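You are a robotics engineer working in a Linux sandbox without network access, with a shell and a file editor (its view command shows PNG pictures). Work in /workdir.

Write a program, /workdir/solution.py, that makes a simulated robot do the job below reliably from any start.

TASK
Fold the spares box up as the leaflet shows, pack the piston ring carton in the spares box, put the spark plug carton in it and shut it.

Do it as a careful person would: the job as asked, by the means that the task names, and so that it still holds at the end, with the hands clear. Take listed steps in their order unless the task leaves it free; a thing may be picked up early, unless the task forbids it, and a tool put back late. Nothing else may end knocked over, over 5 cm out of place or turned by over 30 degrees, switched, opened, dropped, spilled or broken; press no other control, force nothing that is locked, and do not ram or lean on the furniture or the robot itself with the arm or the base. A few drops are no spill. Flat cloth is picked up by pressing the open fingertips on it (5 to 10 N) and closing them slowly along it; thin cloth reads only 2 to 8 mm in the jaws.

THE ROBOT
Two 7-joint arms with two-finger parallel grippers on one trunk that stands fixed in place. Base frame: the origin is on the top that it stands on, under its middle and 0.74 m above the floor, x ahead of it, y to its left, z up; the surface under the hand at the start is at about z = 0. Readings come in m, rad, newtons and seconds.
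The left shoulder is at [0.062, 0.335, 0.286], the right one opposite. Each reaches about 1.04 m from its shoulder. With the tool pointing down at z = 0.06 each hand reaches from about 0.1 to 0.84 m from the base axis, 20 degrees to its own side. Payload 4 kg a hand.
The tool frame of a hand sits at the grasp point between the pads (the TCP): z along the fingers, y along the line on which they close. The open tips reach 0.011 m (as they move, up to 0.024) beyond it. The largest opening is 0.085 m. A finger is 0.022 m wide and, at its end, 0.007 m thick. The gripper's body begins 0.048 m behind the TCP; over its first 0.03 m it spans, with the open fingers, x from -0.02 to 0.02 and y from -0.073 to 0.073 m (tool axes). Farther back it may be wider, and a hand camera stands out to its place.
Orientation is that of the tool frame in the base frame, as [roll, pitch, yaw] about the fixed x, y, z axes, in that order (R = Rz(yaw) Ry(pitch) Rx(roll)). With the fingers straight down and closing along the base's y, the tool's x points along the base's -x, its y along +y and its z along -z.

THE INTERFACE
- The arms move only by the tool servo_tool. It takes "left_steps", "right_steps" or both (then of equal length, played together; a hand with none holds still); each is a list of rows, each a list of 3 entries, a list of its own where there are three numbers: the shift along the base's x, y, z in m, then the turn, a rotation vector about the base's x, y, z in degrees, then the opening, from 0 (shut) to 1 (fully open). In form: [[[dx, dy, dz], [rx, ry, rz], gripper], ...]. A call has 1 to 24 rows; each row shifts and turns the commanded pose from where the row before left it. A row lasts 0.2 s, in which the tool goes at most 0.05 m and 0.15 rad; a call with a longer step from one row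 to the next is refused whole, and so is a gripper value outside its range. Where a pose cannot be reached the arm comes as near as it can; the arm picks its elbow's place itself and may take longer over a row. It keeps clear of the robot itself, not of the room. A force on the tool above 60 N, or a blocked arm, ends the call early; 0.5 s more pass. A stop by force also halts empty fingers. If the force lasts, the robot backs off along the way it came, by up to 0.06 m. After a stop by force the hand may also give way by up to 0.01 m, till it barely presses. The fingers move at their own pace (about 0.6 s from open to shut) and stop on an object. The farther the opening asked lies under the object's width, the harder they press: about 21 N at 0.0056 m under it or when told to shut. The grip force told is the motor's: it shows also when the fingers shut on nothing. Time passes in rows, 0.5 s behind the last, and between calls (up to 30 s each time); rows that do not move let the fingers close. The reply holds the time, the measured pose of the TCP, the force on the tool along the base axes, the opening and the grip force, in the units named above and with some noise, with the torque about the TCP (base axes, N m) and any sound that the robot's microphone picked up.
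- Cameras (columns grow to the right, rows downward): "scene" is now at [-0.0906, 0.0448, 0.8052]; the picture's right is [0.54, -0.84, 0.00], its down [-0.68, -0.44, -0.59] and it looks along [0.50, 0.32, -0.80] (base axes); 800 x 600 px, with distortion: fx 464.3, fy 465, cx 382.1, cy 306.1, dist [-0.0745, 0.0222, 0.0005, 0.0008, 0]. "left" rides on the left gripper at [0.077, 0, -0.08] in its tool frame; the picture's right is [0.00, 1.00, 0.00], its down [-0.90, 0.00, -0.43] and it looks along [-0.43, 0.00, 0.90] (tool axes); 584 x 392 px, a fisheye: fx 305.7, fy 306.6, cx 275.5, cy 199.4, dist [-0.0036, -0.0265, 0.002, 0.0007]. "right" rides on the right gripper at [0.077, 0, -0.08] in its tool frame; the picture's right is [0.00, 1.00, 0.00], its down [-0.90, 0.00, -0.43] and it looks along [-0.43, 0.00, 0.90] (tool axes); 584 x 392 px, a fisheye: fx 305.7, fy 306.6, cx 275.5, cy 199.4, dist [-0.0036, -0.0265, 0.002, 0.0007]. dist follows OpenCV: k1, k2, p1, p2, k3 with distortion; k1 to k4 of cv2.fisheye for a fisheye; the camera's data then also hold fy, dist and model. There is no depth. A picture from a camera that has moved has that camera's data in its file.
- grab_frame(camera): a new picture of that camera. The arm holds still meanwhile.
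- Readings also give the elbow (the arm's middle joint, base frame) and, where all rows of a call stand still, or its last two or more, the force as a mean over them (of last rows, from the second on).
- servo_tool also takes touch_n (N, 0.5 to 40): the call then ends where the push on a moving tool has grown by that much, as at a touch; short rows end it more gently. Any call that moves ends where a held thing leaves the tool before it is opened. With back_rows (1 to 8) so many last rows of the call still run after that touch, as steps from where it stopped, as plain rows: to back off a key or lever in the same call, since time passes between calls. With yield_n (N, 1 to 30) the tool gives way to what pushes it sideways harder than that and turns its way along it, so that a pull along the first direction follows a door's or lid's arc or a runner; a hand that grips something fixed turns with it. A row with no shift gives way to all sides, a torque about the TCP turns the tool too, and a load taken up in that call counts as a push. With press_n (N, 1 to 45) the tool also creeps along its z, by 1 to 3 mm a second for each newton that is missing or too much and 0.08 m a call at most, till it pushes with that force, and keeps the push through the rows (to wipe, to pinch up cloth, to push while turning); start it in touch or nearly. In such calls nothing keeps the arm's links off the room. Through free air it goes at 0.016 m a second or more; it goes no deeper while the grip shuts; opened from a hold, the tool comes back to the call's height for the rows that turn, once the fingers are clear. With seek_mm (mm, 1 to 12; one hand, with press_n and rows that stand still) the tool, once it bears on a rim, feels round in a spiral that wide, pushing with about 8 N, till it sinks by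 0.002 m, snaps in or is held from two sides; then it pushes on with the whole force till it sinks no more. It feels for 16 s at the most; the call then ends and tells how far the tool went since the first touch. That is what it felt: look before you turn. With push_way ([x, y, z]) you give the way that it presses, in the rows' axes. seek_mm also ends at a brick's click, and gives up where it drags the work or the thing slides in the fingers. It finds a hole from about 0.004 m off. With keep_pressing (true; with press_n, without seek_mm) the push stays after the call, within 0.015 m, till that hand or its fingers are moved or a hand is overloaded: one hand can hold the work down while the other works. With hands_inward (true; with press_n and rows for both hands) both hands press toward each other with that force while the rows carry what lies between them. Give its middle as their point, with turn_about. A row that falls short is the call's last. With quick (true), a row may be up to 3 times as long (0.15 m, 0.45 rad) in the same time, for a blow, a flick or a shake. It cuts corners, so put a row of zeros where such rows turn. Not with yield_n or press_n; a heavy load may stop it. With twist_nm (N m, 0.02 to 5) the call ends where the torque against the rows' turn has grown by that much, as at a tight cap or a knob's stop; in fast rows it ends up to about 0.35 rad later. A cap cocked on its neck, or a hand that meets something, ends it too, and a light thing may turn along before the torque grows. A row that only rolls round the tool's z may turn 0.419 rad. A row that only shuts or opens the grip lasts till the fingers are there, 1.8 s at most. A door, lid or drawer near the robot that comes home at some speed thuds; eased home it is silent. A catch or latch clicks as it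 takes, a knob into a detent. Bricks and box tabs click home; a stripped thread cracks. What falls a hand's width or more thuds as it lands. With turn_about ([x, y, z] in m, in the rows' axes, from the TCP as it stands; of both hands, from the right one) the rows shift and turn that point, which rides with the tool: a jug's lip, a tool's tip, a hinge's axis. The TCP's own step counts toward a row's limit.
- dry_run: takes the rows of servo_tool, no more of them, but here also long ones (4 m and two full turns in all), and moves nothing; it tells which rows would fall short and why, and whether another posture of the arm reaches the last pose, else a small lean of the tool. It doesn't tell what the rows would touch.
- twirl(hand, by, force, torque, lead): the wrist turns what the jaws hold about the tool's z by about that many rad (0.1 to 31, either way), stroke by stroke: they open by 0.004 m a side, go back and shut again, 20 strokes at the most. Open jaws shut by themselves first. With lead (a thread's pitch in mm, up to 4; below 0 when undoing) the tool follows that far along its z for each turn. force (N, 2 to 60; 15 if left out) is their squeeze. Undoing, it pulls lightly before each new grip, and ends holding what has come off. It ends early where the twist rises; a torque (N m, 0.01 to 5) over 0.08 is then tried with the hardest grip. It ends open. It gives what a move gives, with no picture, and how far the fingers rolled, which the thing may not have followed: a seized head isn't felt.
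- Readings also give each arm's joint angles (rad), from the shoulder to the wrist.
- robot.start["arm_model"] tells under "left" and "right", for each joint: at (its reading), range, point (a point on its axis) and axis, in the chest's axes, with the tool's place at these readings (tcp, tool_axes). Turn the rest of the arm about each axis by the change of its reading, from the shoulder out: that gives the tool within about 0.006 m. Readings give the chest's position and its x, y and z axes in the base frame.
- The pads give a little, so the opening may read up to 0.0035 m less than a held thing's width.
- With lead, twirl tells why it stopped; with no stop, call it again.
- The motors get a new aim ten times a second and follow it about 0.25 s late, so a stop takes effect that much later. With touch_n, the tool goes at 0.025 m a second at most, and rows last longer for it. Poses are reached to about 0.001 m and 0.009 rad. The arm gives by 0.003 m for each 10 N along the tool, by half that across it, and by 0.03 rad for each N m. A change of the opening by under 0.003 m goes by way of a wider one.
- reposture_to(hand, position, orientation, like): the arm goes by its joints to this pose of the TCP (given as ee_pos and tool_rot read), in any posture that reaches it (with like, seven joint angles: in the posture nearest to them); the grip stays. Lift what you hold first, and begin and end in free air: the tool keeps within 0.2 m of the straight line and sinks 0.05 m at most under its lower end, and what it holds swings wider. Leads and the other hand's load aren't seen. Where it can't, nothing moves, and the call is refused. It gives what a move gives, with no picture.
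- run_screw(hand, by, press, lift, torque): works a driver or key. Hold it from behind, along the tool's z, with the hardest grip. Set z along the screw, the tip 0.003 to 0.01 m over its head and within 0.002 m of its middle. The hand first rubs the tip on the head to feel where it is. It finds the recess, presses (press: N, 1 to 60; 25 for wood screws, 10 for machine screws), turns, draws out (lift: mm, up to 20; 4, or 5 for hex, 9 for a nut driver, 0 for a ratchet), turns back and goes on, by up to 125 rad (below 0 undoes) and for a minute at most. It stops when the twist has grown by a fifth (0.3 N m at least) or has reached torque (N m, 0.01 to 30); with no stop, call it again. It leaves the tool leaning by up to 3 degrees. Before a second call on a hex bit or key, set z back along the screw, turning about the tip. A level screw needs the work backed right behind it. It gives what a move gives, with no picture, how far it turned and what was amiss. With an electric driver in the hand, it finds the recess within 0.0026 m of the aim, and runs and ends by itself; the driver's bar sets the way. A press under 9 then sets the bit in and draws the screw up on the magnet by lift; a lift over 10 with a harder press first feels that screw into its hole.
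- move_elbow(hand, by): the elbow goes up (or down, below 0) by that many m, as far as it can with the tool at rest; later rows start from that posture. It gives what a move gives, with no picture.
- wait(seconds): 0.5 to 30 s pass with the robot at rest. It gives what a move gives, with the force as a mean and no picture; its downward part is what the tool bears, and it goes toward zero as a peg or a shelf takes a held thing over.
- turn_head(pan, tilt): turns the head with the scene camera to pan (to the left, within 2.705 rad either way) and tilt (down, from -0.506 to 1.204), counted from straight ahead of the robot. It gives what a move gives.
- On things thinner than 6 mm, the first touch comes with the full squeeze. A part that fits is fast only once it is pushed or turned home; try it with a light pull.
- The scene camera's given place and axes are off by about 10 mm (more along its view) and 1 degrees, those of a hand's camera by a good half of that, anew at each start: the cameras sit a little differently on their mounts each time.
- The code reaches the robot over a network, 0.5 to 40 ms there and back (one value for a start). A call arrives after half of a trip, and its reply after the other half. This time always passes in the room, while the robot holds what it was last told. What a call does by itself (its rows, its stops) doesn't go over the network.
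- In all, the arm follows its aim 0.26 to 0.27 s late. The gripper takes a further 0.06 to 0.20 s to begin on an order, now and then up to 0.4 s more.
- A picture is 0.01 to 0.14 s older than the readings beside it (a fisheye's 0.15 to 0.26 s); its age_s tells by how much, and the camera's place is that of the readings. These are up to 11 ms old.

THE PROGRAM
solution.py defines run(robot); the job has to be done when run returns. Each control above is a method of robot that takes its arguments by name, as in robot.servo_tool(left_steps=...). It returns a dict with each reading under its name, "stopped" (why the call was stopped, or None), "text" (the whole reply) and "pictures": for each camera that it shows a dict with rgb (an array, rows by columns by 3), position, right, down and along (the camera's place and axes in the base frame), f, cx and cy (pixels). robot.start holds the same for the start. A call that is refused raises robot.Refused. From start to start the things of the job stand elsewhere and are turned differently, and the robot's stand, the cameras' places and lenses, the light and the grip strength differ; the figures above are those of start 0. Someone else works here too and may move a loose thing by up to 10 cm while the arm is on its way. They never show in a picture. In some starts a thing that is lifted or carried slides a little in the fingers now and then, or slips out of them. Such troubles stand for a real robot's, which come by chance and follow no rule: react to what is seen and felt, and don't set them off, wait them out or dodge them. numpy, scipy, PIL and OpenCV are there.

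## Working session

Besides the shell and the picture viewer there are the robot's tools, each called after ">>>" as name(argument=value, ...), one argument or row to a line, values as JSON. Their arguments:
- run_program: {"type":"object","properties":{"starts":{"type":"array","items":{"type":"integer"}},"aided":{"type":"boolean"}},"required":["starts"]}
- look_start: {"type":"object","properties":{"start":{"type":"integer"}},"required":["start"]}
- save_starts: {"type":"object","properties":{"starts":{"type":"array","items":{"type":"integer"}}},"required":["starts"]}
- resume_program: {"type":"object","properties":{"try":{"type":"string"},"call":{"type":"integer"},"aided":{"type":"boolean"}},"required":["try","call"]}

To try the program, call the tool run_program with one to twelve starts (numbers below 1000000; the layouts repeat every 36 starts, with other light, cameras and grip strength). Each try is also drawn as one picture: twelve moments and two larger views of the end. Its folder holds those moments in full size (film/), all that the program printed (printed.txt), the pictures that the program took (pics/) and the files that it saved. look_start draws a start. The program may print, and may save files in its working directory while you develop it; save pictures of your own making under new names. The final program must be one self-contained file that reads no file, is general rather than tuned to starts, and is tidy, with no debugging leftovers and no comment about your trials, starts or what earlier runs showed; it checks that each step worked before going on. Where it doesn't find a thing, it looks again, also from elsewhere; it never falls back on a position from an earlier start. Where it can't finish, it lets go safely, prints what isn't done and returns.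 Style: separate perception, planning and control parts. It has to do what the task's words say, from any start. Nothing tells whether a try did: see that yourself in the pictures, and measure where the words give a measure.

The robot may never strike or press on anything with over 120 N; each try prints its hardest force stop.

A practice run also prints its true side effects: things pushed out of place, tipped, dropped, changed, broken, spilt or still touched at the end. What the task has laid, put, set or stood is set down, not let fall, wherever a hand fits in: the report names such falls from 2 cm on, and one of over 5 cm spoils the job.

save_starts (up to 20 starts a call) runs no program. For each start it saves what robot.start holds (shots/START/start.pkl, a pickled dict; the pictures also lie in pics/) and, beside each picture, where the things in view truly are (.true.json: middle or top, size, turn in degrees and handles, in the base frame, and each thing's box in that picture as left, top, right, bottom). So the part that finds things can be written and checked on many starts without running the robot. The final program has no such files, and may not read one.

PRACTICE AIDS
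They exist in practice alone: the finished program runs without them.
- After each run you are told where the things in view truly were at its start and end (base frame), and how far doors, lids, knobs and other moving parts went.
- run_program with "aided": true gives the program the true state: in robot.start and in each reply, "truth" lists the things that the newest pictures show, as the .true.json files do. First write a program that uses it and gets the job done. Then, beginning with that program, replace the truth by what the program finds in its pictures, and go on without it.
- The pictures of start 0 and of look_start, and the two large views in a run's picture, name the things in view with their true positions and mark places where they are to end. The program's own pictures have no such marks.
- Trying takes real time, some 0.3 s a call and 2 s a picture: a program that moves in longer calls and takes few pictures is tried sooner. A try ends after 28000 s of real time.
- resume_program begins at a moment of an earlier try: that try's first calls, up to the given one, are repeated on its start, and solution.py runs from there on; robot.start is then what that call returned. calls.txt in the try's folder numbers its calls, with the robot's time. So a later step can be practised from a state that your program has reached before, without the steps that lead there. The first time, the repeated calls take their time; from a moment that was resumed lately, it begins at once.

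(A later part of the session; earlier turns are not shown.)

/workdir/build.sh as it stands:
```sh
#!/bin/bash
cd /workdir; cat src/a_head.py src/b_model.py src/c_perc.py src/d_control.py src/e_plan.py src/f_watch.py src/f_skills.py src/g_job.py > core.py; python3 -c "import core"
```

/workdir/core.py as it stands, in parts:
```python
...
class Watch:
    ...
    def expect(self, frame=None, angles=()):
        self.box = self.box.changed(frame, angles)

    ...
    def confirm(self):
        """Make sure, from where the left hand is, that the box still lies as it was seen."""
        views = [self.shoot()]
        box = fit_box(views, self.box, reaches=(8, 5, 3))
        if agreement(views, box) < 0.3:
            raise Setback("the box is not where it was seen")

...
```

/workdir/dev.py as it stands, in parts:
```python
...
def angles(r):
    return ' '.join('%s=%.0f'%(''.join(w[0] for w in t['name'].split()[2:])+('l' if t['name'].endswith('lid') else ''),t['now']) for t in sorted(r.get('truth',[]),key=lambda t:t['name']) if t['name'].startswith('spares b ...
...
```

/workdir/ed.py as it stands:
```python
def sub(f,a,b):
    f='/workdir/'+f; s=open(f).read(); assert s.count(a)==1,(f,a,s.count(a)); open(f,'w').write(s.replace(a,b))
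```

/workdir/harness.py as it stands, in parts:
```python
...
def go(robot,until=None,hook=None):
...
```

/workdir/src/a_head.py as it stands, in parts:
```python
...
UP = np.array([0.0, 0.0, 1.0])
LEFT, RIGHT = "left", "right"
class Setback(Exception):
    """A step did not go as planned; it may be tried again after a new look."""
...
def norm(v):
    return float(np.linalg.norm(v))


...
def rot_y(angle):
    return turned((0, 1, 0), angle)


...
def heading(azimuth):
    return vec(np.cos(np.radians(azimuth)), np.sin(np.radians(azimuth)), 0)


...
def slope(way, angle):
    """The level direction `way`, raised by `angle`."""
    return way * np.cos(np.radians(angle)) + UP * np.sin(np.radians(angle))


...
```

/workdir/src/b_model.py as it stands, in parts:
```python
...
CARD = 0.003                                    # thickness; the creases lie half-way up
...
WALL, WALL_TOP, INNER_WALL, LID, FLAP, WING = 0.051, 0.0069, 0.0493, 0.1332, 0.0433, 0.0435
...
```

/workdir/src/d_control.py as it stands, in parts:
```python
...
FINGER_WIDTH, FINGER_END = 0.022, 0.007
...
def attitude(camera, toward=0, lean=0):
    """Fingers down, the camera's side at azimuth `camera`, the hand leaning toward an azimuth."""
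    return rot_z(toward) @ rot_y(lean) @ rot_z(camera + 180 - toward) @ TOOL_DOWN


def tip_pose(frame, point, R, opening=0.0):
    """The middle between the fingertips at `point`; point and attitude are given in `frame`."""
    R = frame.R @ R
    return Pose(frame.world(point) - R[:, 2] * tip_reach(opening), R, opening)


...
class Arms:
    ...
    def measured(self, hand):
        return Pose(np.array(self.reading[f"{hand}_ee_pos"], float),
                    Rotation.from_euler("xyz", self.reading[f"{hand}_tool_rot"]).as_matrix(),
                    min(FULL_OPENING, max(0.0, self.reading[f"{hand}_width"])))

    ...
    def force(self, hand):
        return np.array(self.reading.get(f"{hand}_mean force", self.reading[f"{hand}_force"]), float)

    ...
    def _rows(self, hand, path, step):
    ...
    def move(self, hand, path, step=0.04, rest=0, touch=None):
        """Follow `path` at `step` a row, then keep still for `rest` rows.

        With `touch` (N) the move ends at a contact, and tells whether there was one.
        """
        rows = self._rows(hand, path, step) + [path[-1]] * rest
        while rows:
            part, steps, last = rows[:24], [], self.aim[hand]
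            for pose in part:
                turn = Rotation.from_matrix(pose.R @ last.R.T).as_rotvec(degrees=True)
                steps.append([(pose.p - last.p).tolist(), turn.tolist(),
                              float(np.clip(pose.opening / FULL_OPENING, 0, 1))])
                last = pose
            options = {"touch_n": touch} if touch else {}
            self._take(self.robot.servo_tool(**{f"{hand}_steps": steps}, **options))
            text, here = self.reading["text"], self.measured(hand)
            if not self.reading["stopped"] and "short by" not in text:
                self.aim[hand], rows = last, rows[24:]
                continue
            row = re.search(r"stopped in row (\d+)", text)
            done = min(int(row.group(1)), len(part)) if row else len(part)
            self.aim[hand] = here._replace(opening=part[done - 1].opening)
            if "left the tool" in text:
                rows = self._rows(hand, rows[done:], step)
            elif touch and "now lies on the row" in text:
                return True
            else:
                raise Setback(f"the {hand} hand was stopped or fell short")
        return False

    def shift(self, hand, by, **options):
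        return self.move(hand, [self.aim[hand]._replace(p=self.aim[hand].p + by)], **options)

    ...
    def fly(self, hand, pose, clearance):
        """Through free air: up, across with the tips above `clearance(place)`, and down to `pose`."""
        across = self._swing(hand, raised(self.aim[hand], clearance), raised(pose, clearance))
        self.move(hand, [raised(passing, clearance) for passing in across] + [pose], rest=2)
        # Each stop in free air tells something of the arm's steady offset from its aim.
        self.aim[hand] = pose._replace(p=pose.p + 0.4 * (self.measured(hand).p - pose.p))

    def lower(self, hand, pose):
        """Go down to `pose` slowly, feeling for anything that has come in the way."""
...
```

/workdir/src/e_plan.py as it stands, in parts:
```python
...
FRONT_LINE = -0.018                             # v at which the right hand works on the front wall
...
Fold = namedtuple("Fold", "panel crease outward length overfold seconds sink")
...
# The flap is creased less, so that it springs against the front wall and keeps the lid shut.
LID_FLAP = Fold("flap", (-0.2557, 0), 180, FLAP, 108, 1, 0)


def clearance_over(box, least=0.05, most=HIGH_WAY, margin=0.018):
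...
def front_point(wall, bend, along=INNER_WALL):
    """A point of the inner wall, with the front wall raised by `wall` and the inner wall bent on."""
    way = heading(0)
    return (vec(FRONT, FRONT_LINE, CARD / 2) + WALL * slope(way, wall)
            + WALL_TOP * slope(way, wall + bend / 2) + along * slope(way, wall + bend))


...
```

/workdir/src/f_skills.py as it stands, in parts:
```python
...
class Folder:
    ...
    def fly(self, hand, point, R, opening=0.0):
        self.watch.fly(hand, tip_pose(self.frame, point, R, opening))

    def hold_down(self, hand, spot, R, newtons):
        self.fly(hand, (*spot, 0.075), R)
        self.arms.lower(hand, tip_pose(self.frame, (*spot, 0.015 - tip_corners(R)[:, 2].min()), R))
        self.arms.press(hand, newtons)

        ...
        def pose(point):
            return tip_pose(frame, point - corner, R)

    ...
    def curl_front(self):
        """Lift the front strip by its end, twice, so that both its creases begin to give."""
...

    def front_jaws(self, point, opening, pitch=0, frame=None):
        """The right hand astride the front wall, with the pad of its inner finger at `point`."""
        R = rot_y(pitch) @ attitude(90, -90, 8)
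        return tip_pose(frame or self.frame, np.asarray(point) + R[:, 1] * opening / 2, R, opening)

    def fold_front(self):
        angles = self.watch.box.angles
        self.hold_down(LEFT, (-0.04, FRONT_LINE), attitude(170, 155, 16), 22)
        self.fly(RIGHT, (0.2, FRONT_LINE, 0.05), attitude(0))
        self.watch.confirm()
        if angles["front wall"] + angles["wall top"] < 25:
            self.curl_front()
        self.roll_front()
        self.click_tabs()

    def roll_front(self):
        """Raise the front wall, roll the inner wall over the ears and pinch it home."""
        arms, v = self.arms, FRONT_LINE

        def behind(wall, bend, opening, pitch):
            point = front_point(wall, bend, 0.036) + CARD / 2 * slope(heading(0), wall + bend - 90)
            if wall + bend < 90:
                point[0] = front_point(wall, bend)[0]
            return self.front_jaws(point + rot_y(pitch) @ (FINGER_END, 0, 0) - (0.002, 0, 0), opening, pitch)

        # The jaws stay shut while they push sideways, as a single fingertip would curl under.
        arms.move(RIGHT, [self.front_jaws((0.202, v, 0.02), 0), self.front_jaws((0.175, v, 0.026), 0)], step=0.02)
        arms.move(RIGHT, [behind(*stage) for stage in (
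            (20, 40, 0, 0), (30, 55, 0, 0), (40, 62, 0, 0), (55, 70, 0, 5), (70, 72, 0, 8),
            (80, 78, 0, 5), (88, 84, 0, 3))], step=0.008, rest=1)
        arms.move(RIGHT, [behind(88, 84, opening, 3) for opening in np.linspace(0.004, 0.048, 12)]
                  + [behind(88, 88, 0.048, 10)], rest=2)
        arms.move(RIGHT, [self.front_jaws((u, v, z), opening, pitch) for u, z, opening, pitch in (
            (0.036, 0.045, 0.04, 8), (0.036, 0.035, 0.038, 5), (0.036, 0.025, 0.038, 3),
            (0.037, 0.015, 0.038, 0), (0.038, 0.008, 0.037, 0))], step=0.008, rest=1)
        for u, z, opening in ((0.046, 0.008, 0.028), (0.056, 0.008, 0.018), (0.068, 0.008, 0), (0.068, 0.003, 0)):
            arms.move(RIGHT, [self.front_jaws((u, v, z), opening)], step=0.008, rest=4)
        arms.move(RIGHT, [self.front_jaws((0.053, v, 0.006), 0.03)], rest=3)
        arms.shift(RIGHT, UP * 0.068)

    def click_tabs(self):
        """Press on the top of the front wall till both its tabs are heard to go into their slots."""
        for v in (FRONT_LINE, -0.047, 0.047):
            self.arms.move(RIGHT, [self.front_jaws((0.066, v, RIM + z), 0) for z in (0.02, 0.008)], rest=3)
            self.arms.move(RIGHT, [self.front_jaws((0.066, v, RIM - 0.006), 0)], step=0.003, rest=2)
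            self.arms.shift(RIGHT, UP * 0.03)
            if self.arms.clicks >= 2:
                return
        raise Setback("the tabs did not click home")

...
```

```bash
cd /workdir && cat > /tmp/e1.py <<'EOF'
import sys; sys.path.insert(0,'/workdir')
from ed import sub
sub('src/d_control.py','''            self.aim[hand] = here._replace(opening=part[done - 1].opening)
            if "left the tool" in text:
                rows = self._rows(hand, rows[done:], step)
''','''            self.aim[hand] = here._replace(opening=part[done - 1].opening)
            if "left the tool" in text:         # such a stop also takes the other hand's push away
                other = RIGHT if hand == LEFT else LEFT
                pushing = self.aim[other]
                self.aim[other] = self.measured(other)._replace(opening=pushing.opening)
                self.move(other, [pushing], step=0.005)
                rows = self._rows(hand, rows[done:], step)
''')
sub('src/d_control.py','''        # Each stop in free air tells something of the arm's steady offset from its aim.
        self.aim[hand] = pose._replace(p=pose.p + 0.4 * (self.measured(hand).p - pose.p))
''','''        # Each stop in free air tells something of the arm's steady offset from its aim.
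        offset = self.measured(hand).p - pose.p
        self.aim[hand] = pose._replace(p=pose.p + offset * np.interp(norm(offset), (0.004, 0.008), (0.4, 0.9)))
''')
s=open('src/f_skills.py').read()
a=s.index('    def fold_front(self):'); b=s.index('    def click_tabs(self):')
s=s[:a]+'''    def fold_front(self):
        wall, top, inner = (self.watch.box.angles[panel] for panel in ("front wall", "wall top", "inner wall"))
        self.hold_down(LEFT, (-0.04, FRONT_LINE), attitude(170, 155, 16), 22)
        self.watch.confirm()
        if top + inner > 75:
            self.gather_front()
        else:
            self.fly(RIGHT, (0.2, FRONT_LINE, 0.05), attitude(0))
            if wall + top < 25:
                self.curl_front()
            self.raise_front()
        self.watch.expect(angles=HALF_ROLLED)
        self.roll_front()
        self.click_tabs()

    def raise_front(self):
        """Push the curled strip up and over, then open the jaws astride the front wall."""
        def behind(wall, bend, opening, pitch):
            point = front_point(wall, bend, 0.036) + CARD / 2 * slope(heading(0), wall + bend - 90)
            if wall + bend < 90:
                point[0] = front_point(wall, bend)[0]
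            return self.front_jaws(point + rot_y(pitch) @ (FINGER_END, 0, 0) - (0.002, 0, 0), opening, pitch)

        # The jaws stay shut while they push sideways, as a single fingertip would curl under.
        arms = self.arms
        arms.move(RIGHT, [self.front_jaws((u, FRONT_LINE, z), 0) for u, z in ((0.202, 0.02), (0.175, 0.026))],
                  step=0.02)
        arms.move(RIGHT, [behind(*stage) for stage in (
            (20, 40, 0, 0), (30, 55, 0, 0), (40, 62, 0, 0), (55, 70, 0, 5), (70, 72, 0, 8),
            (80, 78, 0, 5), (88, 84, 0, 3))], step=0.008, rest=2)
        if norm(arms.force(RIGHT)) < 1.8:
            raise Setback("the finger did not get behind the front wall")
        arms.move(RIGHT, [behind(88, 84, opening, 3) for opening in np.linspace(0.004, 0.048, 12)]
                  + [behind(88, 88, 0.048, 10)], rest=2)

    def gather_front(self):
        """Stand a half-rolled wall up again with the outer finger, the inner one on the inner wall."""
        def astride(wall, clear=0.0, opening=0.04):
            pitch = np.interp(wall, (50, 88), (35, 10))
            corner = front_point(wall, 0, -WALL_TOP) + CARD / 2 * slope(heading(0), wall - 90)
            return self.front_jaws(corner + rot_y(pitch) @ (-opening, 0, clear - 0.008), opening, pitch)

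        self.watch.fly(RIGHT, astride(40, 0.04))
        self.arms.move(RIGHT, [astride(wall) for wall in range(40, 89, 8)], step=0.008, rest=1)

    def roll_front(self):
        """Roll the inner wall down over the ears and pinch it against the front wall."""
        def jaws(u, z, opening, pitch=0):
            return self.front_jaws((u, FRONT_LINE, z), opening, pitch)

        arms = self.arms
        arms.move(RIGHT, [jaws(0.036, 0.045, 0.04, 8), jaws(0.036, 0.035, 0.038, 5), jaws(0.036, 0.025, 0.038, 3),
                          jaws(0.037, 0.015, 0.038), jaws(0.038, 0.008, 0.037)], step=0.008, rest=1)
        arms.move(RIGHT, [jaws(0.046, 0.008, 0.028)], step=0.008, rest=4)
        for z in (0.008, 0.006, 0.005):         # the tabs scrape over the floor, and may stick on it
            arms.move(RIGHT, [jaws(0.056, z, 0.018)], step=0.008, rest=4)
            arms.move(RIGHT, [jaws(0.068, z, 0)], step=0.008, rest=4)
            if arms.measured(RIGHT).opening < 0.012:
                break
        arms.move(RIGHT, [jaws(0.068, 0.003, 0)], rest=4)
        arms.move(RIGHT, [jaws(0.053, 0.006, 0.03)], rest=3)
        arms.shift(RIGHT, UP * 0.068)

'''+s[b:]
s=s.replace('''    def front_jaws(self, point, opening, pitch=0, frame=None):''','''    def front_jaws(self, point, opening, pitch=0):''').replace("tip_pose(frame or self.frame, np.asarray(point) + R[:, 1]","tip_pose(self.frame, np.asarray(point) + R[:, 1]")
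open('src/f_skills.py','w').write(s)
sub('src/e_plan.py','''LID_FLAP = Fold("flap", (-0.2557, 0), 180, FLAP, 108, 1, 0)
''','''LID_FLAP = Fold("flap", (-0.2557, 0), 180, FLAP, 108, 1, 0)
HALF_ROLLED = {"front wall": 50, "wall top": 54, "inner wall": 52}      # sprung back, with the tabs out
''')
EOF
python3 /tmp/e1.py && ./build.sh && cat build.sh && cat src/c_perc.py
```

```text
#!/bin/bash
cd /workdir; cat src/a_head.py src/b_model.py src/c_perc.py src/d_control.py src/e_plan.py src/f_watch.py src/f_skills.py src/g_job.py > core.py; python3 -c "import core"
# ============================================================================= perception

Edges = namedtuple("Edges", "panel spot outward cut")

MOUNT_DOUBT = vec(0.012, 0.012, 0.012, 0.006, 0.006, 0.010)     # of a camera's given turn and place
ALL_TURNS = range(-180, 180, 3)
BLANK_SEEN, CARTON_SEEN = 0.035, 0.07           # scores that chance likenesses stay under
LEANING_DOUBT = 1.1                             # how much better a leaning carton has to fit than a flat one


def sample_edges():
    """Evenly spaced spots on the panels' outlines, and whether the card is cut or creased there."""
    rows = []
    for index, panel in enumerate(PANELS.values()):
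        for a, b in zip(panel.outline, np.roll(panel.outline, -1, axis=0)):
            count = int(norm(b - a) / 0.01 + 0.3)
            outward = vec(b[1] - a[1], a[0] - b[0], 0) / norm(b - a)
            for k in range(count):
                spot = vec(*a + (b - a) * (k + 0.5) / count, CARD / 2)
                beyond = tuple((spot + 0.0005 * outward)[:2])
                joined = any(cv2.pointPolygonTest(other.outline.astype(np.float32), beyond, False) > 0
                             for other in PANELS.values())
                rows.append((index, spot, outward, not joined))
    return Edges(*map(np.array, zip(*rows)))


def half_planes(outline):
    hull = cv2.convexHull(outline.astype(np.float32))[:, 0].astype(float)
    normals = unit(np.roll(hull, -1, axis=0) - hull)[:, ::-1] * (1, -1)
    return normals, (normals * hull).sum(axis=1)


EDGES = sample_edges()
PANEL_BOUNDS = [half_planes(panel.outline) for panel in PANELS.values()]


def hand_spheres(pose, carries_camera):
    """Spheres (centre and radius) that cover a hand, as far as it can get in a camera's way."""
    half = pose.opening / 2
    spheres = [(0, side * y, z, radius) for side in (1, -1) for y, z, radius in (
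        (half + 0.003, 0.014, 0.015), (half + 0.006, -0.004, 0.018), (0.8 * half + 0.016, -0.025, 0.022),
        (0.5 * half + 0.036, -0.045, 0.022), (0.055, -0.065, 0.024), (0.015, -0.06, 0.034))]
    if not carries_camera:
        spheres += [(0.07, 0, -0.09, 0.04)] + [(0, 0, -z, 0.055) for z in np.arange(0.1, 0.34, 0.04)]
    spheres = np.array(spheres)
    return np.column_stack([pose.p + spheres[:, :3] @ pose.R.T, spheres[:, 3]])


def card_tint(rgb):
    return rgb[..., 1] - 0.85 * rgb[..., 2]


class View:
    """A picture, with the means to find the points of the room in it."""

    def __init__(self, picture, mount, spheres):
        self.picture = picture
        self.rgb = cv2.GaussianBlur(picture["rgb"].astype(np.float32), (0, 0), 0.7)
        self.axes = np.array([picture[name] for name in ("right", "down", "along")], float)
        self.mount = mount
        self.spheres = spheres

    @property
    def eye(self):
        return self.picture["position"] - self.mount[3:] @ self.axes

    @property
    def middle(self):
        """The point of the table at which the camera looks."""
        return self.eye - self.axes[2] * self.eye[2] / self.axes[2, 2]

    def pixels(self, points):
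        lens, k = self.picture, self.picture["dist"]
        seen = (points - self.eye) @ self.axes.T
        x, y, z = np.moveaxis(seen + np.cross(self.mount[:3], seen), -1, 0)
        if lens["model"] == "fisheye":
            radius = np.hypot(x, y) + 1e-9
            t = np.minimum(np.arctan2(radius, z), 1.4)
            scale = t * np.polyval([*k[::-1], 1], t * t) / radius
            x, y = x * scale, y * scale
        else:
            a, b = np.clip([x, y] / np.maximum(z, 1e-3), -1.5, 1.5)
            r2 = a * a + b * b
            scale = 1 + r2 * (k[0] + r2 * (k[1] + r2 * k[4])) + 2 * (k[2] * b + k[3] * a)
            x, y = a * scale + k[3] * r2, b * scale + k[2] * r2
        return np.stack([lens["f"] * x + lens["cx"], lens["fy"] * y + lens["cy"]], axis=-1)

    def shows(self, points):
        """Whether these points lie within the picture and behind no hand."""
        pixels, rays = self.pixels(points), points - self.eye
        length = np.linalg.norm(rays, axis=-1)
        shown = ((pixels > 3) & (pixels < vec(*self.rgb.shape[1::-1]) - 4)).all(axis=-1)
        shown &= rays @ self.axes[2] > 0.55 * length
        for *centre, radius in self.spheres:
            along = np.clip(rays @ (centre - self.eye) / length, 0, length)
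            shown &= norm(centre - self.eye) ** 2 - along ** 2 > radius ** 2
        return shown

    def plan(self, middle, reach, cell, height):
        """The picture redrawn from straight above, and where that drawing is to be trusted."""
        steps = np.arange(-round(reach / cell), round(reach / cell) + 1) * cell
        x, y = np.meshgrid(middle[0] + steps, middle[1] + steps)
        points = np.dstack([x, y, np.full_like(x, height)])
        blur = cell * self.picture["f"] / self.eye[2] / 3
        rgb = cv2.remap(cv2.GaussianBlur(self.rgb, (0, 0), blur), self.pixels(points).astype(np.float32),
                        None, cv2.INTER_LINEAR)
        return rgb, self.shows(points)


# ----------------------------------------------------------------------------- coarse search

def stand_out(image, known, cells):
    """How much each known cell differs from its surroundings."""
    weight = known.astype(np.float32)
    around = cv2.GaussianBlur(image * weight, (0, 0), cells) / (cv2.GaussianBlur(weight, (0, 0), cells) + 1e-6)
    return (image - around) * weight


def best_match(view, contrast, middle, cell, height, shapes, rim):
    """Slide each of `shapes` (a place with its polygons) over a plan; give the best place and its score."""
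    best = -np.inf, None
    for place, polygons in shapes:
        shadows = [(view.eye + (p - view.eye) * ((view.eye[2] - height) / np.maximum(view.eye[2] - p[:, 2:], 0.1))
                    - place.origin)[:, :2] / cell for p in polygons]
        half = min(int(np.abs(np.vstack(shadows)).max() + 2.5 * rim / cell), len(contrast) // 2)
        mask = np.zeros((2 * half + 1,) * 2, np.float32)
        for shadow in shadows:
            cv2.fillPoly(mask, [np.round((shadow + half) * 16).astype(np.int32)], 1, shift=4)
        stencil = cv2.GaussianBlur(mask, (0, 0), 0.8) - cv2.GaussianBlur(mask, (0, 0), rim / cell)
        scores = cv2.filter2D(contrast, -1, stencil / np.abs(stencil).sum(), borderType=cv2.BORDER_CONSTANT)
        _, score, _, spot = cv2.minMaxLoc(scores)
        if score > best[0]:
            best = score, Frame(middle[:2] + (vec(*spot) - len(contrast) // 2) * cell, place.yaw)
    return best


def search_box(view, box, reach, turns):
    """The place, within `reach` of where `box` is thought to be, at which its outline fits best."""
    cell, middle = 0.004, box.frame.origin
    rgb, known = view.plan(middle, reach + 0.3, cell, CARD)
    contrast = np.clip(stand_out(np.log(np.maximum(card_tint(rgb), 0) + 15), known, 3), -0.2, 0.2)
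    turned_boxes = [box.changed(box.frame.moved(turn=turn)) for turn in turns]
    score, place = best_match(view, contrast, middle, cell, CARD,
                              [(b.frame, b.polygons()) for b in turned_boxes], 0.012)
    return box.changed(place), score


def carton_corners(carton, place, tilt):
    """The corners of a carton that rests on the table with one end raised by `tilt`."""
    corners = np.array([*product((-0.5, 0.5), repeat=3)]) * carton.size @ rot_y(tilt)
    return place.world(corners - UP * corners[:, 2].min())


def match_carton(view, carton, place, tilt, reach, cell, turns):
    """The place, within `reach` of `place`, at which the carton's colour best fills its silhouette."""
    def silhouette(place):
        corners = carton_corners(carton, place, tilt)
        return place, [corners[cv2.convexHull(view.pixels(corners).astype(np.float32), returnPoints=False)[:, 0]]]

    height = carton_corners(carton, place, tilt)[:, 2].mean() + 0.2 * carton.size[2]
    rgb, known = view.plan(place.origin, reach, cell, height)
    colour = np.clip(rgb @ np.float32(carton.tint) / (rgb.mean(axis=2) + 60), 0, 0.6)
    return best_match(view, stand_out(colour, known, 0.02 / cell) / 0.6, place.origin, cell, height,
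                      [silhouette(place.moved(turn=turn)) for turn in turns], 0.008)


def search_carton(view, carton, walls):
    """Where the carton is, and a score.  If it leans on one of `walls`, the place is raised with its middle."""
    def refine(tilt):
        _, place = match_carton(view, carton, rough, tilt, 0.09, 0.002, range(0, 360 if tilt else 180, 6))
        score, place = match_carton(view, carton, place, tilt, 0.08, 0.0012, range(-6, 7, 2))
        place.origin[2] = carton_corners(carton, place, tilt)[:, 2].mean() - carton.size[2] / 2
        return place, score / (LEANING_DOUBT if tilt else 1)

    _, rough = match_carton(view, carton, Frame(view.middle, 90), 0, 0.4, 0.003, np.arange(-90, 90, 7.5))
    by_a_wall = any(gap_between(carton_outline(carton, rough), wall) < 0.012 for wall in walls)
    return max(map(refine, (0, 35, 55, 75) if by_a_wall else (0,)), key=lambda found: found[1])


def clutter_in(views, middle):
    """A function that tells how much fine detail the table shows within an outline near `middle`."""
    cell, reach, maps = 0.002, 0.25, []
    for view in views:
        rgb, known = view.plan(middle, reach, cell, 0)
        shades = np.log(rgb + 30)
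        detail = np.abs(cv2.GaussianBlur(shades, (0, 0), 1) - cv2.GaussianBlur(shades, (0, 0), 4)).max(axis=2)
        maps.append(np.where(known, detail, 1))
    detail = np.min(maps, axis=0)

    def clutter(outline):
        mask = np.zeros(detail.shape, np.uint8)
        cv2.fillConvexPoly(mask, np.round(((outline - middle)[:, :2] + reach) / cell).astype(np.int32), 1)
        return float(np.percentile(detail[mask > 0], 99.5))

    return clutter


# ----------------------------------------------------------------------------- fitting the box

class Outline:
    """The edges of a box that a view ought to show.

    Most show as a fall from the card's colour to the table's, or to the dark of a cut face.  On
    raised panels the cuts across the flutes show as a rippled band instead.
    """

    def __init__(self, view, box):
        self.view = view
        R, t = self._placements(box)
        turns, shifts = R[EDGES.panel], t[EDGES.panel]
        faces, outward = turns[:, :, 2], np.einsum("nij,nj->ni", turns, EDGES.outward)
        rays = np.einsum("nij,nj->ni", turns, EDGES.spot) + shifts - view.eye
        pixel = np.linalg.norm(rays, axis=1) / view.picture["f"]
        cut_width = EDGES.cut * -dot(unit(rays), outward) * CARD / pixel
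        rippled = (cut_width > 1.8) & (np.abs(EDGES.outward[:, 1]) > 0.8) & (np.abs(faces[:, 2]) < 0.7)
        to_face = -np.sign(dot(faces, rays)) * ~rippled
        spots = EDGES.spot + CARD / 2 * np.where(EDGES.cut[:, None], to_face[:, None] * UP, EDGES.outward)
        points = np.einsum("nij,nj->ni", turns, spots) + shifts

        rays, along = points - view.eye, np.cross(faces, outward)
        across = unit(np.cross(rays, along))
        across *= (np.sign(dot(across, outward)) * pixel)[:, None]
        inside, owner = self._first_hits(R, t, rays - 2.5 * across)
        outside, _ = self._first_hits(R, t, rays + 3 * across)
        slack = 0.003 / np.linalg.norm(rays, axis=1)
        falls = np.isfinite(inside) & (np.isinf(outside) | (cut_width > 1.3) & (outside > 1 + slack))
        keep = (np.where(rippled, outside > 1 - slack, falls) & ((owner == EDGES.panel) | (inside > 1 - slack))
                & view.shows(points + 3 * across) & view.shows(points - 3 * across))

        self.panel, self.spots, self.rippled, points = EDGES.panel[keep], spots[keep], rippled[keep], points[keep]
        self.pixels = view.pixels(points)
        self.stride = view.pixels(points + 0.0012 * along[keep]) - self.pixels
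        self.normals = unit(self.stride[:, ::-1] * (1, -1))
        self.normals *= np.sign(dot(self.normals, view.pixels(points + across[keep]) - self.pixels))[:, None]

    @staticmethod
    def _placements(box):
        return map(np.array, zip(*box.placements().values()))

    def _first_hits(self, R, t, rays):
        """At what multiple of its length each ray first meets the card, and on which panel."""
        depths = np.full((len(PANELS), len(rays)), np.inf)
        for index, (normals, limits) in enumerate(PANEL_BOUNDS):
            eye, ways = (self.view.eye - t[index]) @ R[index], rays @ R[index]
            depth = (np.clip(eye[2], 0, CARD) - eye[2]) / (ways[:, 2] + 1e-12)
            hit = (depth > 0) & ((eye[:2] + depth[:, None] * ways[:, :2]) @ normals.T < limits + 0.0004).all(axis=1)
            depths[index, hit] = depth[hit]
        return depths.min(axis=0), depths.argmin(axis=0)

    def find(self, reach):
        """How many pixels off each spot its edge lies, and how clear it is (0 to 1)."""
        if not len(self.pixels):
            return np.zeros(0), np.zeros(0)
        offsets = np.arange(-reach - 2, reach + 2.1, 0.5)
        middle = self.pixels[:, None] + offsets[:, None] * self.normals[:, None]
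        lines = np.array([cv2.remap(self.view.rgb, (middle + k * self.stride[:, None]).astype(np.float32),
                                    None, cv2.INTER_LINEAR) for k in range(-4, 5)])
        tint, green = card_tint(lines).mean(axis=0), lines[:, :, 2:-2, 1]
        ripple = np.abs(green[:-4] - 2 * green[2:-2] + green[4:]).mean(axis=0)
        signal = np.where(self.rippled[:, None], ripple, tint[:, :-4] - tint[:, 4:])
        full = np.where(self.rippled[:, None], 0.25 * green.mean(axis=0) + 2, 0.2 * tint[:, :-4] + 2)
        before, top, after = signal[:, :-2], signal[:, 1:-1], signal[:, 2:]
        clear = np.clip(top / np.maximum(full[:, 1:-1], 2), 0, 1) * ((top >= before) & (top > after))
        offsets = offsets[3:-3] + np.clip(0.25 * (before - after) / np.minimum(before - 2 * top + after, -1e-6), -1, 1)
        best = np.arange(len(top)), (clear * np.abs(top) ** 0.5 * np.exp(-0.5 * (offsets / reach) ** 2)).argmax(axis=1)
        return offsets[best], clear[best]

    def drift(self, box):
        """How far the spots move across their edges when the box, or the view's mount, is changed."""
        R, t = self._placements(box)
        points = np.einsum("nij,nj->ni", R[self.panel], self.spots) + t[self.panel]
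        return dot(self.view.pixels(points) - self.pixels, self.normals)

    def backing(self, reach=1.5):
        """For each spot, from 0 to 1, how well the picture bears it out."""
        offsets, clear = self.find(reach)
        return clear * (np.abs(offsets) <= reach)


def fit_box(views, box, loose=(), calibrate=False, reaches=(10, 6, 3, 2)):
    """Adjust the box's place and folds, and on request the camera's mount, to the edges in view."""
    names = [name for name in PANELS if name in loose or abs(box.angles[name]) > 3]
    doubt = np.r_[0.01, 0.01, 3, [12 if name in loose else 3 for name in names], MOUNT_DOUBT[:6 * calibrate]]
    start, given, change = box, views[0].mount, np.zeros(len(doubt))

    def apply(change):
        amounts = change * doubt
        for view in views if calibrate else ():
            view.mount = given + amounts[-6:]
        return start.changed(start.frame.moved(*amounts[:3]),
                             {name: start.angles[name] + by for name, by in zip(names, amounts[3:])})

    def drift(outlines, change):
        changed = apply(change)
        return np.concatenate([outline.drift(changed) for outline in outlines])

    for reach in reaches:
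        outlines = [Outline(view, box) for view in views]
        offsets, clear = map(np.concatenate, zip(*(outline.find(reach) for outline in outlines)))
        slopes = np.column_stack([drift(outlines, change + 0.01 * way) / 0.01 for way in np.eye(len(doubt))])
        step = np.zeros(len(doubt))
        for spread in np.geomspace(reach, max(0.6, reach / 6), 8):
            weighted = slopes.T * clear / (1 + ((offsets - slopes @ step) / spread) ** 2) ** 2
            step = np.linalg.solve(weighted @ slopes + np.eye(len(doubt)), weighted @ offsets - change)
        change += step
        box = apply(change)
    return box


def agreement(views, box, panels=PANELS):
    """The share of these panels' edges, and of those that hang on them, that the views bear out."""
    wanted = set(panels)
    for name, panel in PANELS.items():
        if panel.parent in wanted:
            wanted.add(name)
    indices = [index for index, name in enumerate(PANELS) if name in wanted]
    outlines = [Outline(view, box) for view in views]
    backing = np.concatenate([outline.backing()[np.isin(outline.panel, indices)] for outline in outlines])
    return backing.sum() / (len(backing) + 1)


def search_folds(views, box, panels):
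    """Try the panels at all angles, the first two together, and keep what the views bear out best."""
    def support(box):
        return sum((Outline(view, box).backing(2.5) - 0.45).sum() for view in views)

    for names in (panels[:2], panels[-2:], panels[:2]):
        trials = product(range(0, 111, 5), repeat=len(names))
        box = max((box.changed(angles=zip(names, angles)) for angles in trials), key=support)
    return box


def recognise(views, box, panels):
    """The box as the views show it, with `panels` at whatever angles they stand; None if in doubt."""
    def fits(box):
        return (agreement(views, box) > 0.5
                and all(agreement(views, box, [name]) > 0.35 for name in leading_panels(panels)))

    best = fit_box(views, box, panels)
    if not fits(best):
        moved = fit_box(views, search_box(views[-1], box, 0.12, range(-60, 61, 3))[0], panels)
        best = max(best, moved, key=partial(agreement, views))
    if panels and not fits(best):
        best = fit_box(views, search_folds(views, best, panels), panels)
    return best if fits(best) else None
```

```bash
cd /workdir && cat > roll_test.py <<'EOF'
import harness, core, numpy as np
from core import *
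def hook(name,job,p):
    if name!='the front wall': return
    f=job.folder; real=f.roll_front; n=[0]
    def roll():
        n[0]+=1
        if n[0]>2: return real()
        jaws=lambda u,z,o,pi=0: f.front_jaws((u,FRONT_LINE,z),o,pi)
        a=f.arms
        a.move(RIGHT,[jaws(0.036, 0.045, 0.04, 8), jaws(0.036, 0.035, 0.038, 5), jaws(0.036, 0.025, 0.038, 3),jaws(0.037, 0.015, 0.038), jaws(0.038, 0.008, 0.037)], step=0.008, rest=1)
        if n[0]==1: a.move(RIGHT,[jaws(0.046,0.008,0.028)],step=0.008,rest=4)
        else: raise Setback('test')
        a.shift(RIGHT,UP*0.068)
    f.roll_front=roll
EOF
cat > solution.py <<'EOF'
import sys; sys.path.insert(0,'/workdir')
import harness, roll_test
def run(robot): harness.go(robot, until='the front wall', hook=roll_test.hook)
EOF
grep -n "" runs/054_start21/calls.txt | sed -n 146,151p | cut -c1-120; grep -B2 "== the far ears" runs/054_start21/log.txt | cut -c1-100
```

```text
146:146 307.8 s servo_tool
147:147 312.0 s servo_tool
148:148 312.0 s grab_frame
149:149 316.2 s servo_tool
150:150 319.4 s servo_tool
151:151 321.1 s servo_tool
148 0s inspect v148_left.pkl box(-3,-3,0d)
  SEE 1  err(0.0,-0.2,-0.1d) ag0.92 fbe=88/88(0.75) ffe=88/90(0.66)
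== the far ears 378s fs=85 ffe=90 fbe=88 ns=86 nfe=87 nbe=87
```

>>> resume_program(
  try="054_start21",
  call=148,
  aided=true,
)

```text
start 21: the program ran to its end; ended at 465 s after 74 calls; force stops 0; side effects: none; picture: runs/055_start21/film.png
truly, at the start (base frame, m): spares box middle [0.326, 0.321, 0.002], turned 21.0 degrees; piston ring carton middle [0.535, 0.078, 0.009], turned -27.0 degrees; spares box inside top [0.325, 0.323, 0.003], turned 21.0 degrees; spark plug carton middle [0.539, 0.204, 0.011], turned -156.0 degrees; bottle cap middle [0.587, -0.615, 0.194], turned 135.0 degrees; solvent bottle middle [0.587, -0.615, 0.099], turned 135.0 degrees; spares box right lid wing middle [0.351, 0.537, 0.002], turned to 0.0 degrees (shut 90.0, open 0.0); wash pan middle [0.75, -0.453, 0.051], turned 135.0 degrees; spares box right back ear middle [0.395, 0.452, 0.002], turned to 0.0 degrees (shut 90.0, open 0.0); spares box lid flap middle [0.226, 0.579, 0.002], turned to 0.0 degrees (shut 90.0, open 0.0); spares box lid middle [0.257, 0.498, 0.002], turned to 0.0 degrees (shut 90.0, open 0.0); spares box back wall middle [0.291, 0.412, 0.002], turned to -0.0 degrees (shut 90.0, open 0.0); spares box right side middle [0.431, 0.362, 0.002], turned to -0.0 degrees (shut 90.0, open 0.0); spares box left lid wing middle [0.162, 0.464, 0.002], turned to 0.0 degrees (shut 90.0, open 0.0); clean cotton waste middle [0.846, -0.296, 0.016]
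truly, at the end (base frame, m): spares box middle [0.439, 0.298, 0.002], turned 44.0 degrees; piston ring carton middle [0.658, 0.085, 0.009], turned 45.0 degrees; spares box inside top [0.438, 0.299, 0.003], turned 44.0 degrees; spark plug carton middle [0.597, 0.019, 0.011], turned 136.0 degrees; spares box wall top middle [0.487, 0.249, 0.053], turned to 80.7 degrees (shut 90.0, open 0.0); pebble middle [0.52, -0.042, 0.002], turned -175.0 degrees; sweet wrapper middle [0.514, -0.065, 0.0], its own corners [[0.527, -0.048, 0.0], [0.492, -0.067, 0.0], [0.5, -0.082, 0.0], [0.535, -0.064, 0.0]], 100% lying open; spares box inner wall middle [0.485, 0.252, 0.028], turned to 98.4 degrees (shut 90.0, open 0.0); spares box left side middle [0.377, 0.237, 0.027], turned to 88.9 degrees (shut 90.0, open 0.0); spares box front wall middle [0.49, 0.247, 0.027], turned to 89.5 degrees (shut 90.0, open 0.0); spares box left back ear middle [0.349, 0.307, 0.028], turned to 86.4 degrees (shut 90.0, open 0.0); spares box right front ear middle [0.528, 0.29, 0.028], turned to 89.6 degrees (shut 90.0, open 0.0); spares box right back ear middle [0.432, 0.389, 0.028], turned to 87.5 degrees (shut 90.0, open 0.0); spares box right side middle [0.501, 0.359, 0.027], turned to 88.8 degrees (shut 90.0, open 0.0); spares box back wall middle [0.371, 0.368, 0.002], turned to 0.2 degrees (shut 90.0, open 0.0); fallen leaf middle [0.785, -0.036, 0.002], turned 18.0 degrees
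truly, parts that move: spares box right lid wing turns from 90 (shut) to 0 (open) degrees: 0 at the start, 0 to 0 on the way, 0 at the end; spares box right back ear turns from 90 (shut) to 0 (open) degrees: 0 at the start, -22.7 to 166.8 on the way, 87.5 at the end; spares box lid flap turns from 90 (shut) to 0 (open) degrees: 0 at the start, 0 to 0 on the way, 0 at the end; spares box lid turns from 90 (shut) to 0 (open) degrees: 0 at the start, -0.5 to 0.2 on the way, -0.3 at the end; spares box back wall turns from 90 (shut) to 0 (open) degrees: -0 at the start, -0.3 to 0.4 on the way, 0.2 at the end; spares box right side turns from 90 (shut) to 0 (open) degrees: -0 at the start, -0 to 144.4 on the way, 88.8 at the end; spares box left lid wing turns from 90 (shut) to 0 (open) degrees: 0 at the start, 0 to 0.2 on the way, 0.2 at the end; spares box front wall turns from 90 (shut) to 0 (open) degrees: -0 at the start, -0 to 90.8 on the way, 89.5 at the end
```

```bash
cd /workdir && cut -c1-170 runs/055_start21/log.txt | grep -vE "hold_down|press/|meet_edge|FIT|confirm"
```

```text
resumed (np.float64(0.00020000000000003348), '/workdir/runs/054_start21/stages.pkl') 6
149 316s fly/fly l(-40,-18,76) fs=85 ffe=90 fbe=88 ns=86 nfe=87 nbe=87 
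154 325s fly/fly r(199,-19,56) 
159 333s fold_front/curl_front r(170,-20,56) F(7,2,2) fw=17 wt=18 iw=14 
160 335s fold_front/curl_front r(202,-19,10) fw=1 wt=2 iw=-0 
166 344s fold_front/curl_front r(114,-20,81) F(2,-1,2) fw=34 wt=58 iw=14 
167 347s fold_front/curl_front r(205,-20,29) fw=12 wt=26 iw=1 
168 351s fold_front/raise_front r(176,-19,26) F(3,-1,2) wt=29 
169 356s fold_front/raise_front r(42,-19,66) F(3,0,3) fw=91 wt=62 iw=10 ffe=96 nfe=96 
170 357s fold_front/raise_front r(41,-19,66) F(3,1,3) 
171 360s fold_front/raise_front r(59,-21,58) F(-1,-0,3) w48 wt=72 fs=86 
172 363s fold_front r(55,-19,9.8) F(-1,0,4) w38 wt=98 iw=48 fs=91 ffe=92 ns=90 nfe=92 
173 365s fold_front r(59,-19,8.3) F(-2,2,1) w29 iw=58 
174 366s fold_front/shift r(61,-19,77) w27 fw=52 wt=55 iw=28 fs=86 ffe=89 ns=86 nfe=87 
175 368s fold_front/click_tabs r(66,-19,64) F(-0,3,2) fw=36 wt=77 iw=38 
176 369s fold_front/click_tabs r(65,-19,55) F(0,2,8) fw=31 wt=84 iw=42 fs=89 ffe=93 ns=90 nfe=91 
177 370s click_tabs/shift r(65,-20,79) F(-0,2,0) fw=47 wt=62 iw=31 fs=86 ffe=90 ns=86 nfe=87 
178 372s fold_front/click_tabs r(65,-48,63) fw=40 wt=55 iw=28 
179 374s fold_front/click_tabs r(66,-47,53) F(-0,2,4) 
180 374s click_tabs/shift r(65,-48,76) 
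181 377s fold_front/click_tabs r(67,45,63) 
182 379s fold_front/click_tabs r(66,45,51) F(0,-2,3) 
183 380s click_tabs/shift r(66,44,79) 
  SETBACK the tabs did not click home
184 381s withdraw/shift r(66,38,120) F(-2,0,1) 
185 384s withdraw/shift l(-72,-2.9,111) 
186 388s fly/fly r(351,-129,149) 
187 392s fly/fly l(0.2,-19,187) 
188 0s inspect v188_left.pkl
  SEE 1  err(-0.2,-0.6,-0.6d) ag0.79 fw=39/40(0.51) wt=48/54(0.50) iw=49/28(0.50)
189 396s fly/fly l(-39,-19,75) 
194 405s fly/fly r(112,-17,71) w40 
195 409s fold_front/gather_front r(56,-18,49) F(2,0,2) w41 fw=87 wt=67 iw=34 nfe=90 
196 412s fold_front r(56,-19,8.5) F(-3,2,-1) w38 fw=88 wt=96 iw=51 fs=90 ns=90 
  SETBACK test
197 414s withdraw/shift r(58,-34,123) w37 fw=52 wt=55 iw=28 fs=86 ns=86 nfe=87 
198 416s withdraw/shift l(-71,-3.3,112) 
199 420s fly/fly r(351,-123,149) 
200 423s fly/fly l(-2.0,-19,186) 
201 0s inspect v201_left.pkl
  SEE 1  err(-0.3,-0.6,0.3d) ag0.87 fw=51/51(0.78) wt=51/55(0.77) iw=62/28(0.66)
202 427s fly/fly l(-41,-18,74) 
208 438s fly/fly r(114,-21,72) w41 
209 442s fold_front/gather_front r(55,-18,50) F(2,-1,-0) w41 fw=87 wt=67 iw=34 nfe=90 
210 445s fold_front/roll_front r(56,-17,8.4) F(-3,0,-0) w37 L(-1,-1,23) wt=95 iw=51 fs=90 ns=90 
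211 446s fold_front/roll_front r(60,-18,8.8) F(-3,0,-1) w28 L(-3,-1,22) fw=89 iw=61 
212 448s fold_front/roll_front r(62,-18,9.0) F(-5,0,0) w24 L(-1,-1,22) wt=90 iw=73 
213 450s fold_front/roll_front r(69,-18,10) F(-2,-0,1) w10 L(-1,-1,22) wt=71 iw=109 
214 452s fold_front/roll_front r(69,-18,9.9) F(1,-5,10) w10 L(-1,-0,22) 
215 453s fold_front/roll_front r(69,-18,7.0) w30 L(-0,-1,22) wt=77 iw=102 
216 454s roll_front/shift r(70,-21,79) w30 L(-0,-1,22) 
217 456s fold_front/click_tabs r(67,-19,64) 
218 458s fold_front/click_tabs r(66,-17,56) F(0,-4,9) wt=81 iw=98 heard: click, click
219 458s click_tabs/shift r(66,-19,78) F(1,0,-2) 
220 462s fly/fly r(353,-122,150) 
221 465s fly/fly l(0.1,-19,185) 
222 0s inspect v222_left.pkl
  SEE 1  err(-0.4,-0.5,0.3d) ag0.89 fw=88/90(0.89) wt=73/81(0.94) iw=98/98(0.00)
== the front wall 161s fw=90 wt=81 iw=98 fs=89 ffe=90 fbe=88 ns=89 nfe=90 nbe=86
```

```bash
cd /workdir && cat > /tmp/e2.py <<'EOF'
import sys; sys.path.insert(0,'/workdir')
from ed import sub
sub('src/f_skills.py','''            if arms.measured(RIGHT).opening < 0.012:
                break
''','''            if arms.measured(RIGHT).opening < 0.012:
                break
        else:
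            raise Setback("the inner wall would not go home")
''')
EOF
python3 /tmp/e2.py && ./build.sh && cat > solution.py <<'EOF'
import sys; sys.path.insert(0,'/workdir')
import harness
def run(robot): harness.go(robot)
EOF
```

```text
(no output)
```

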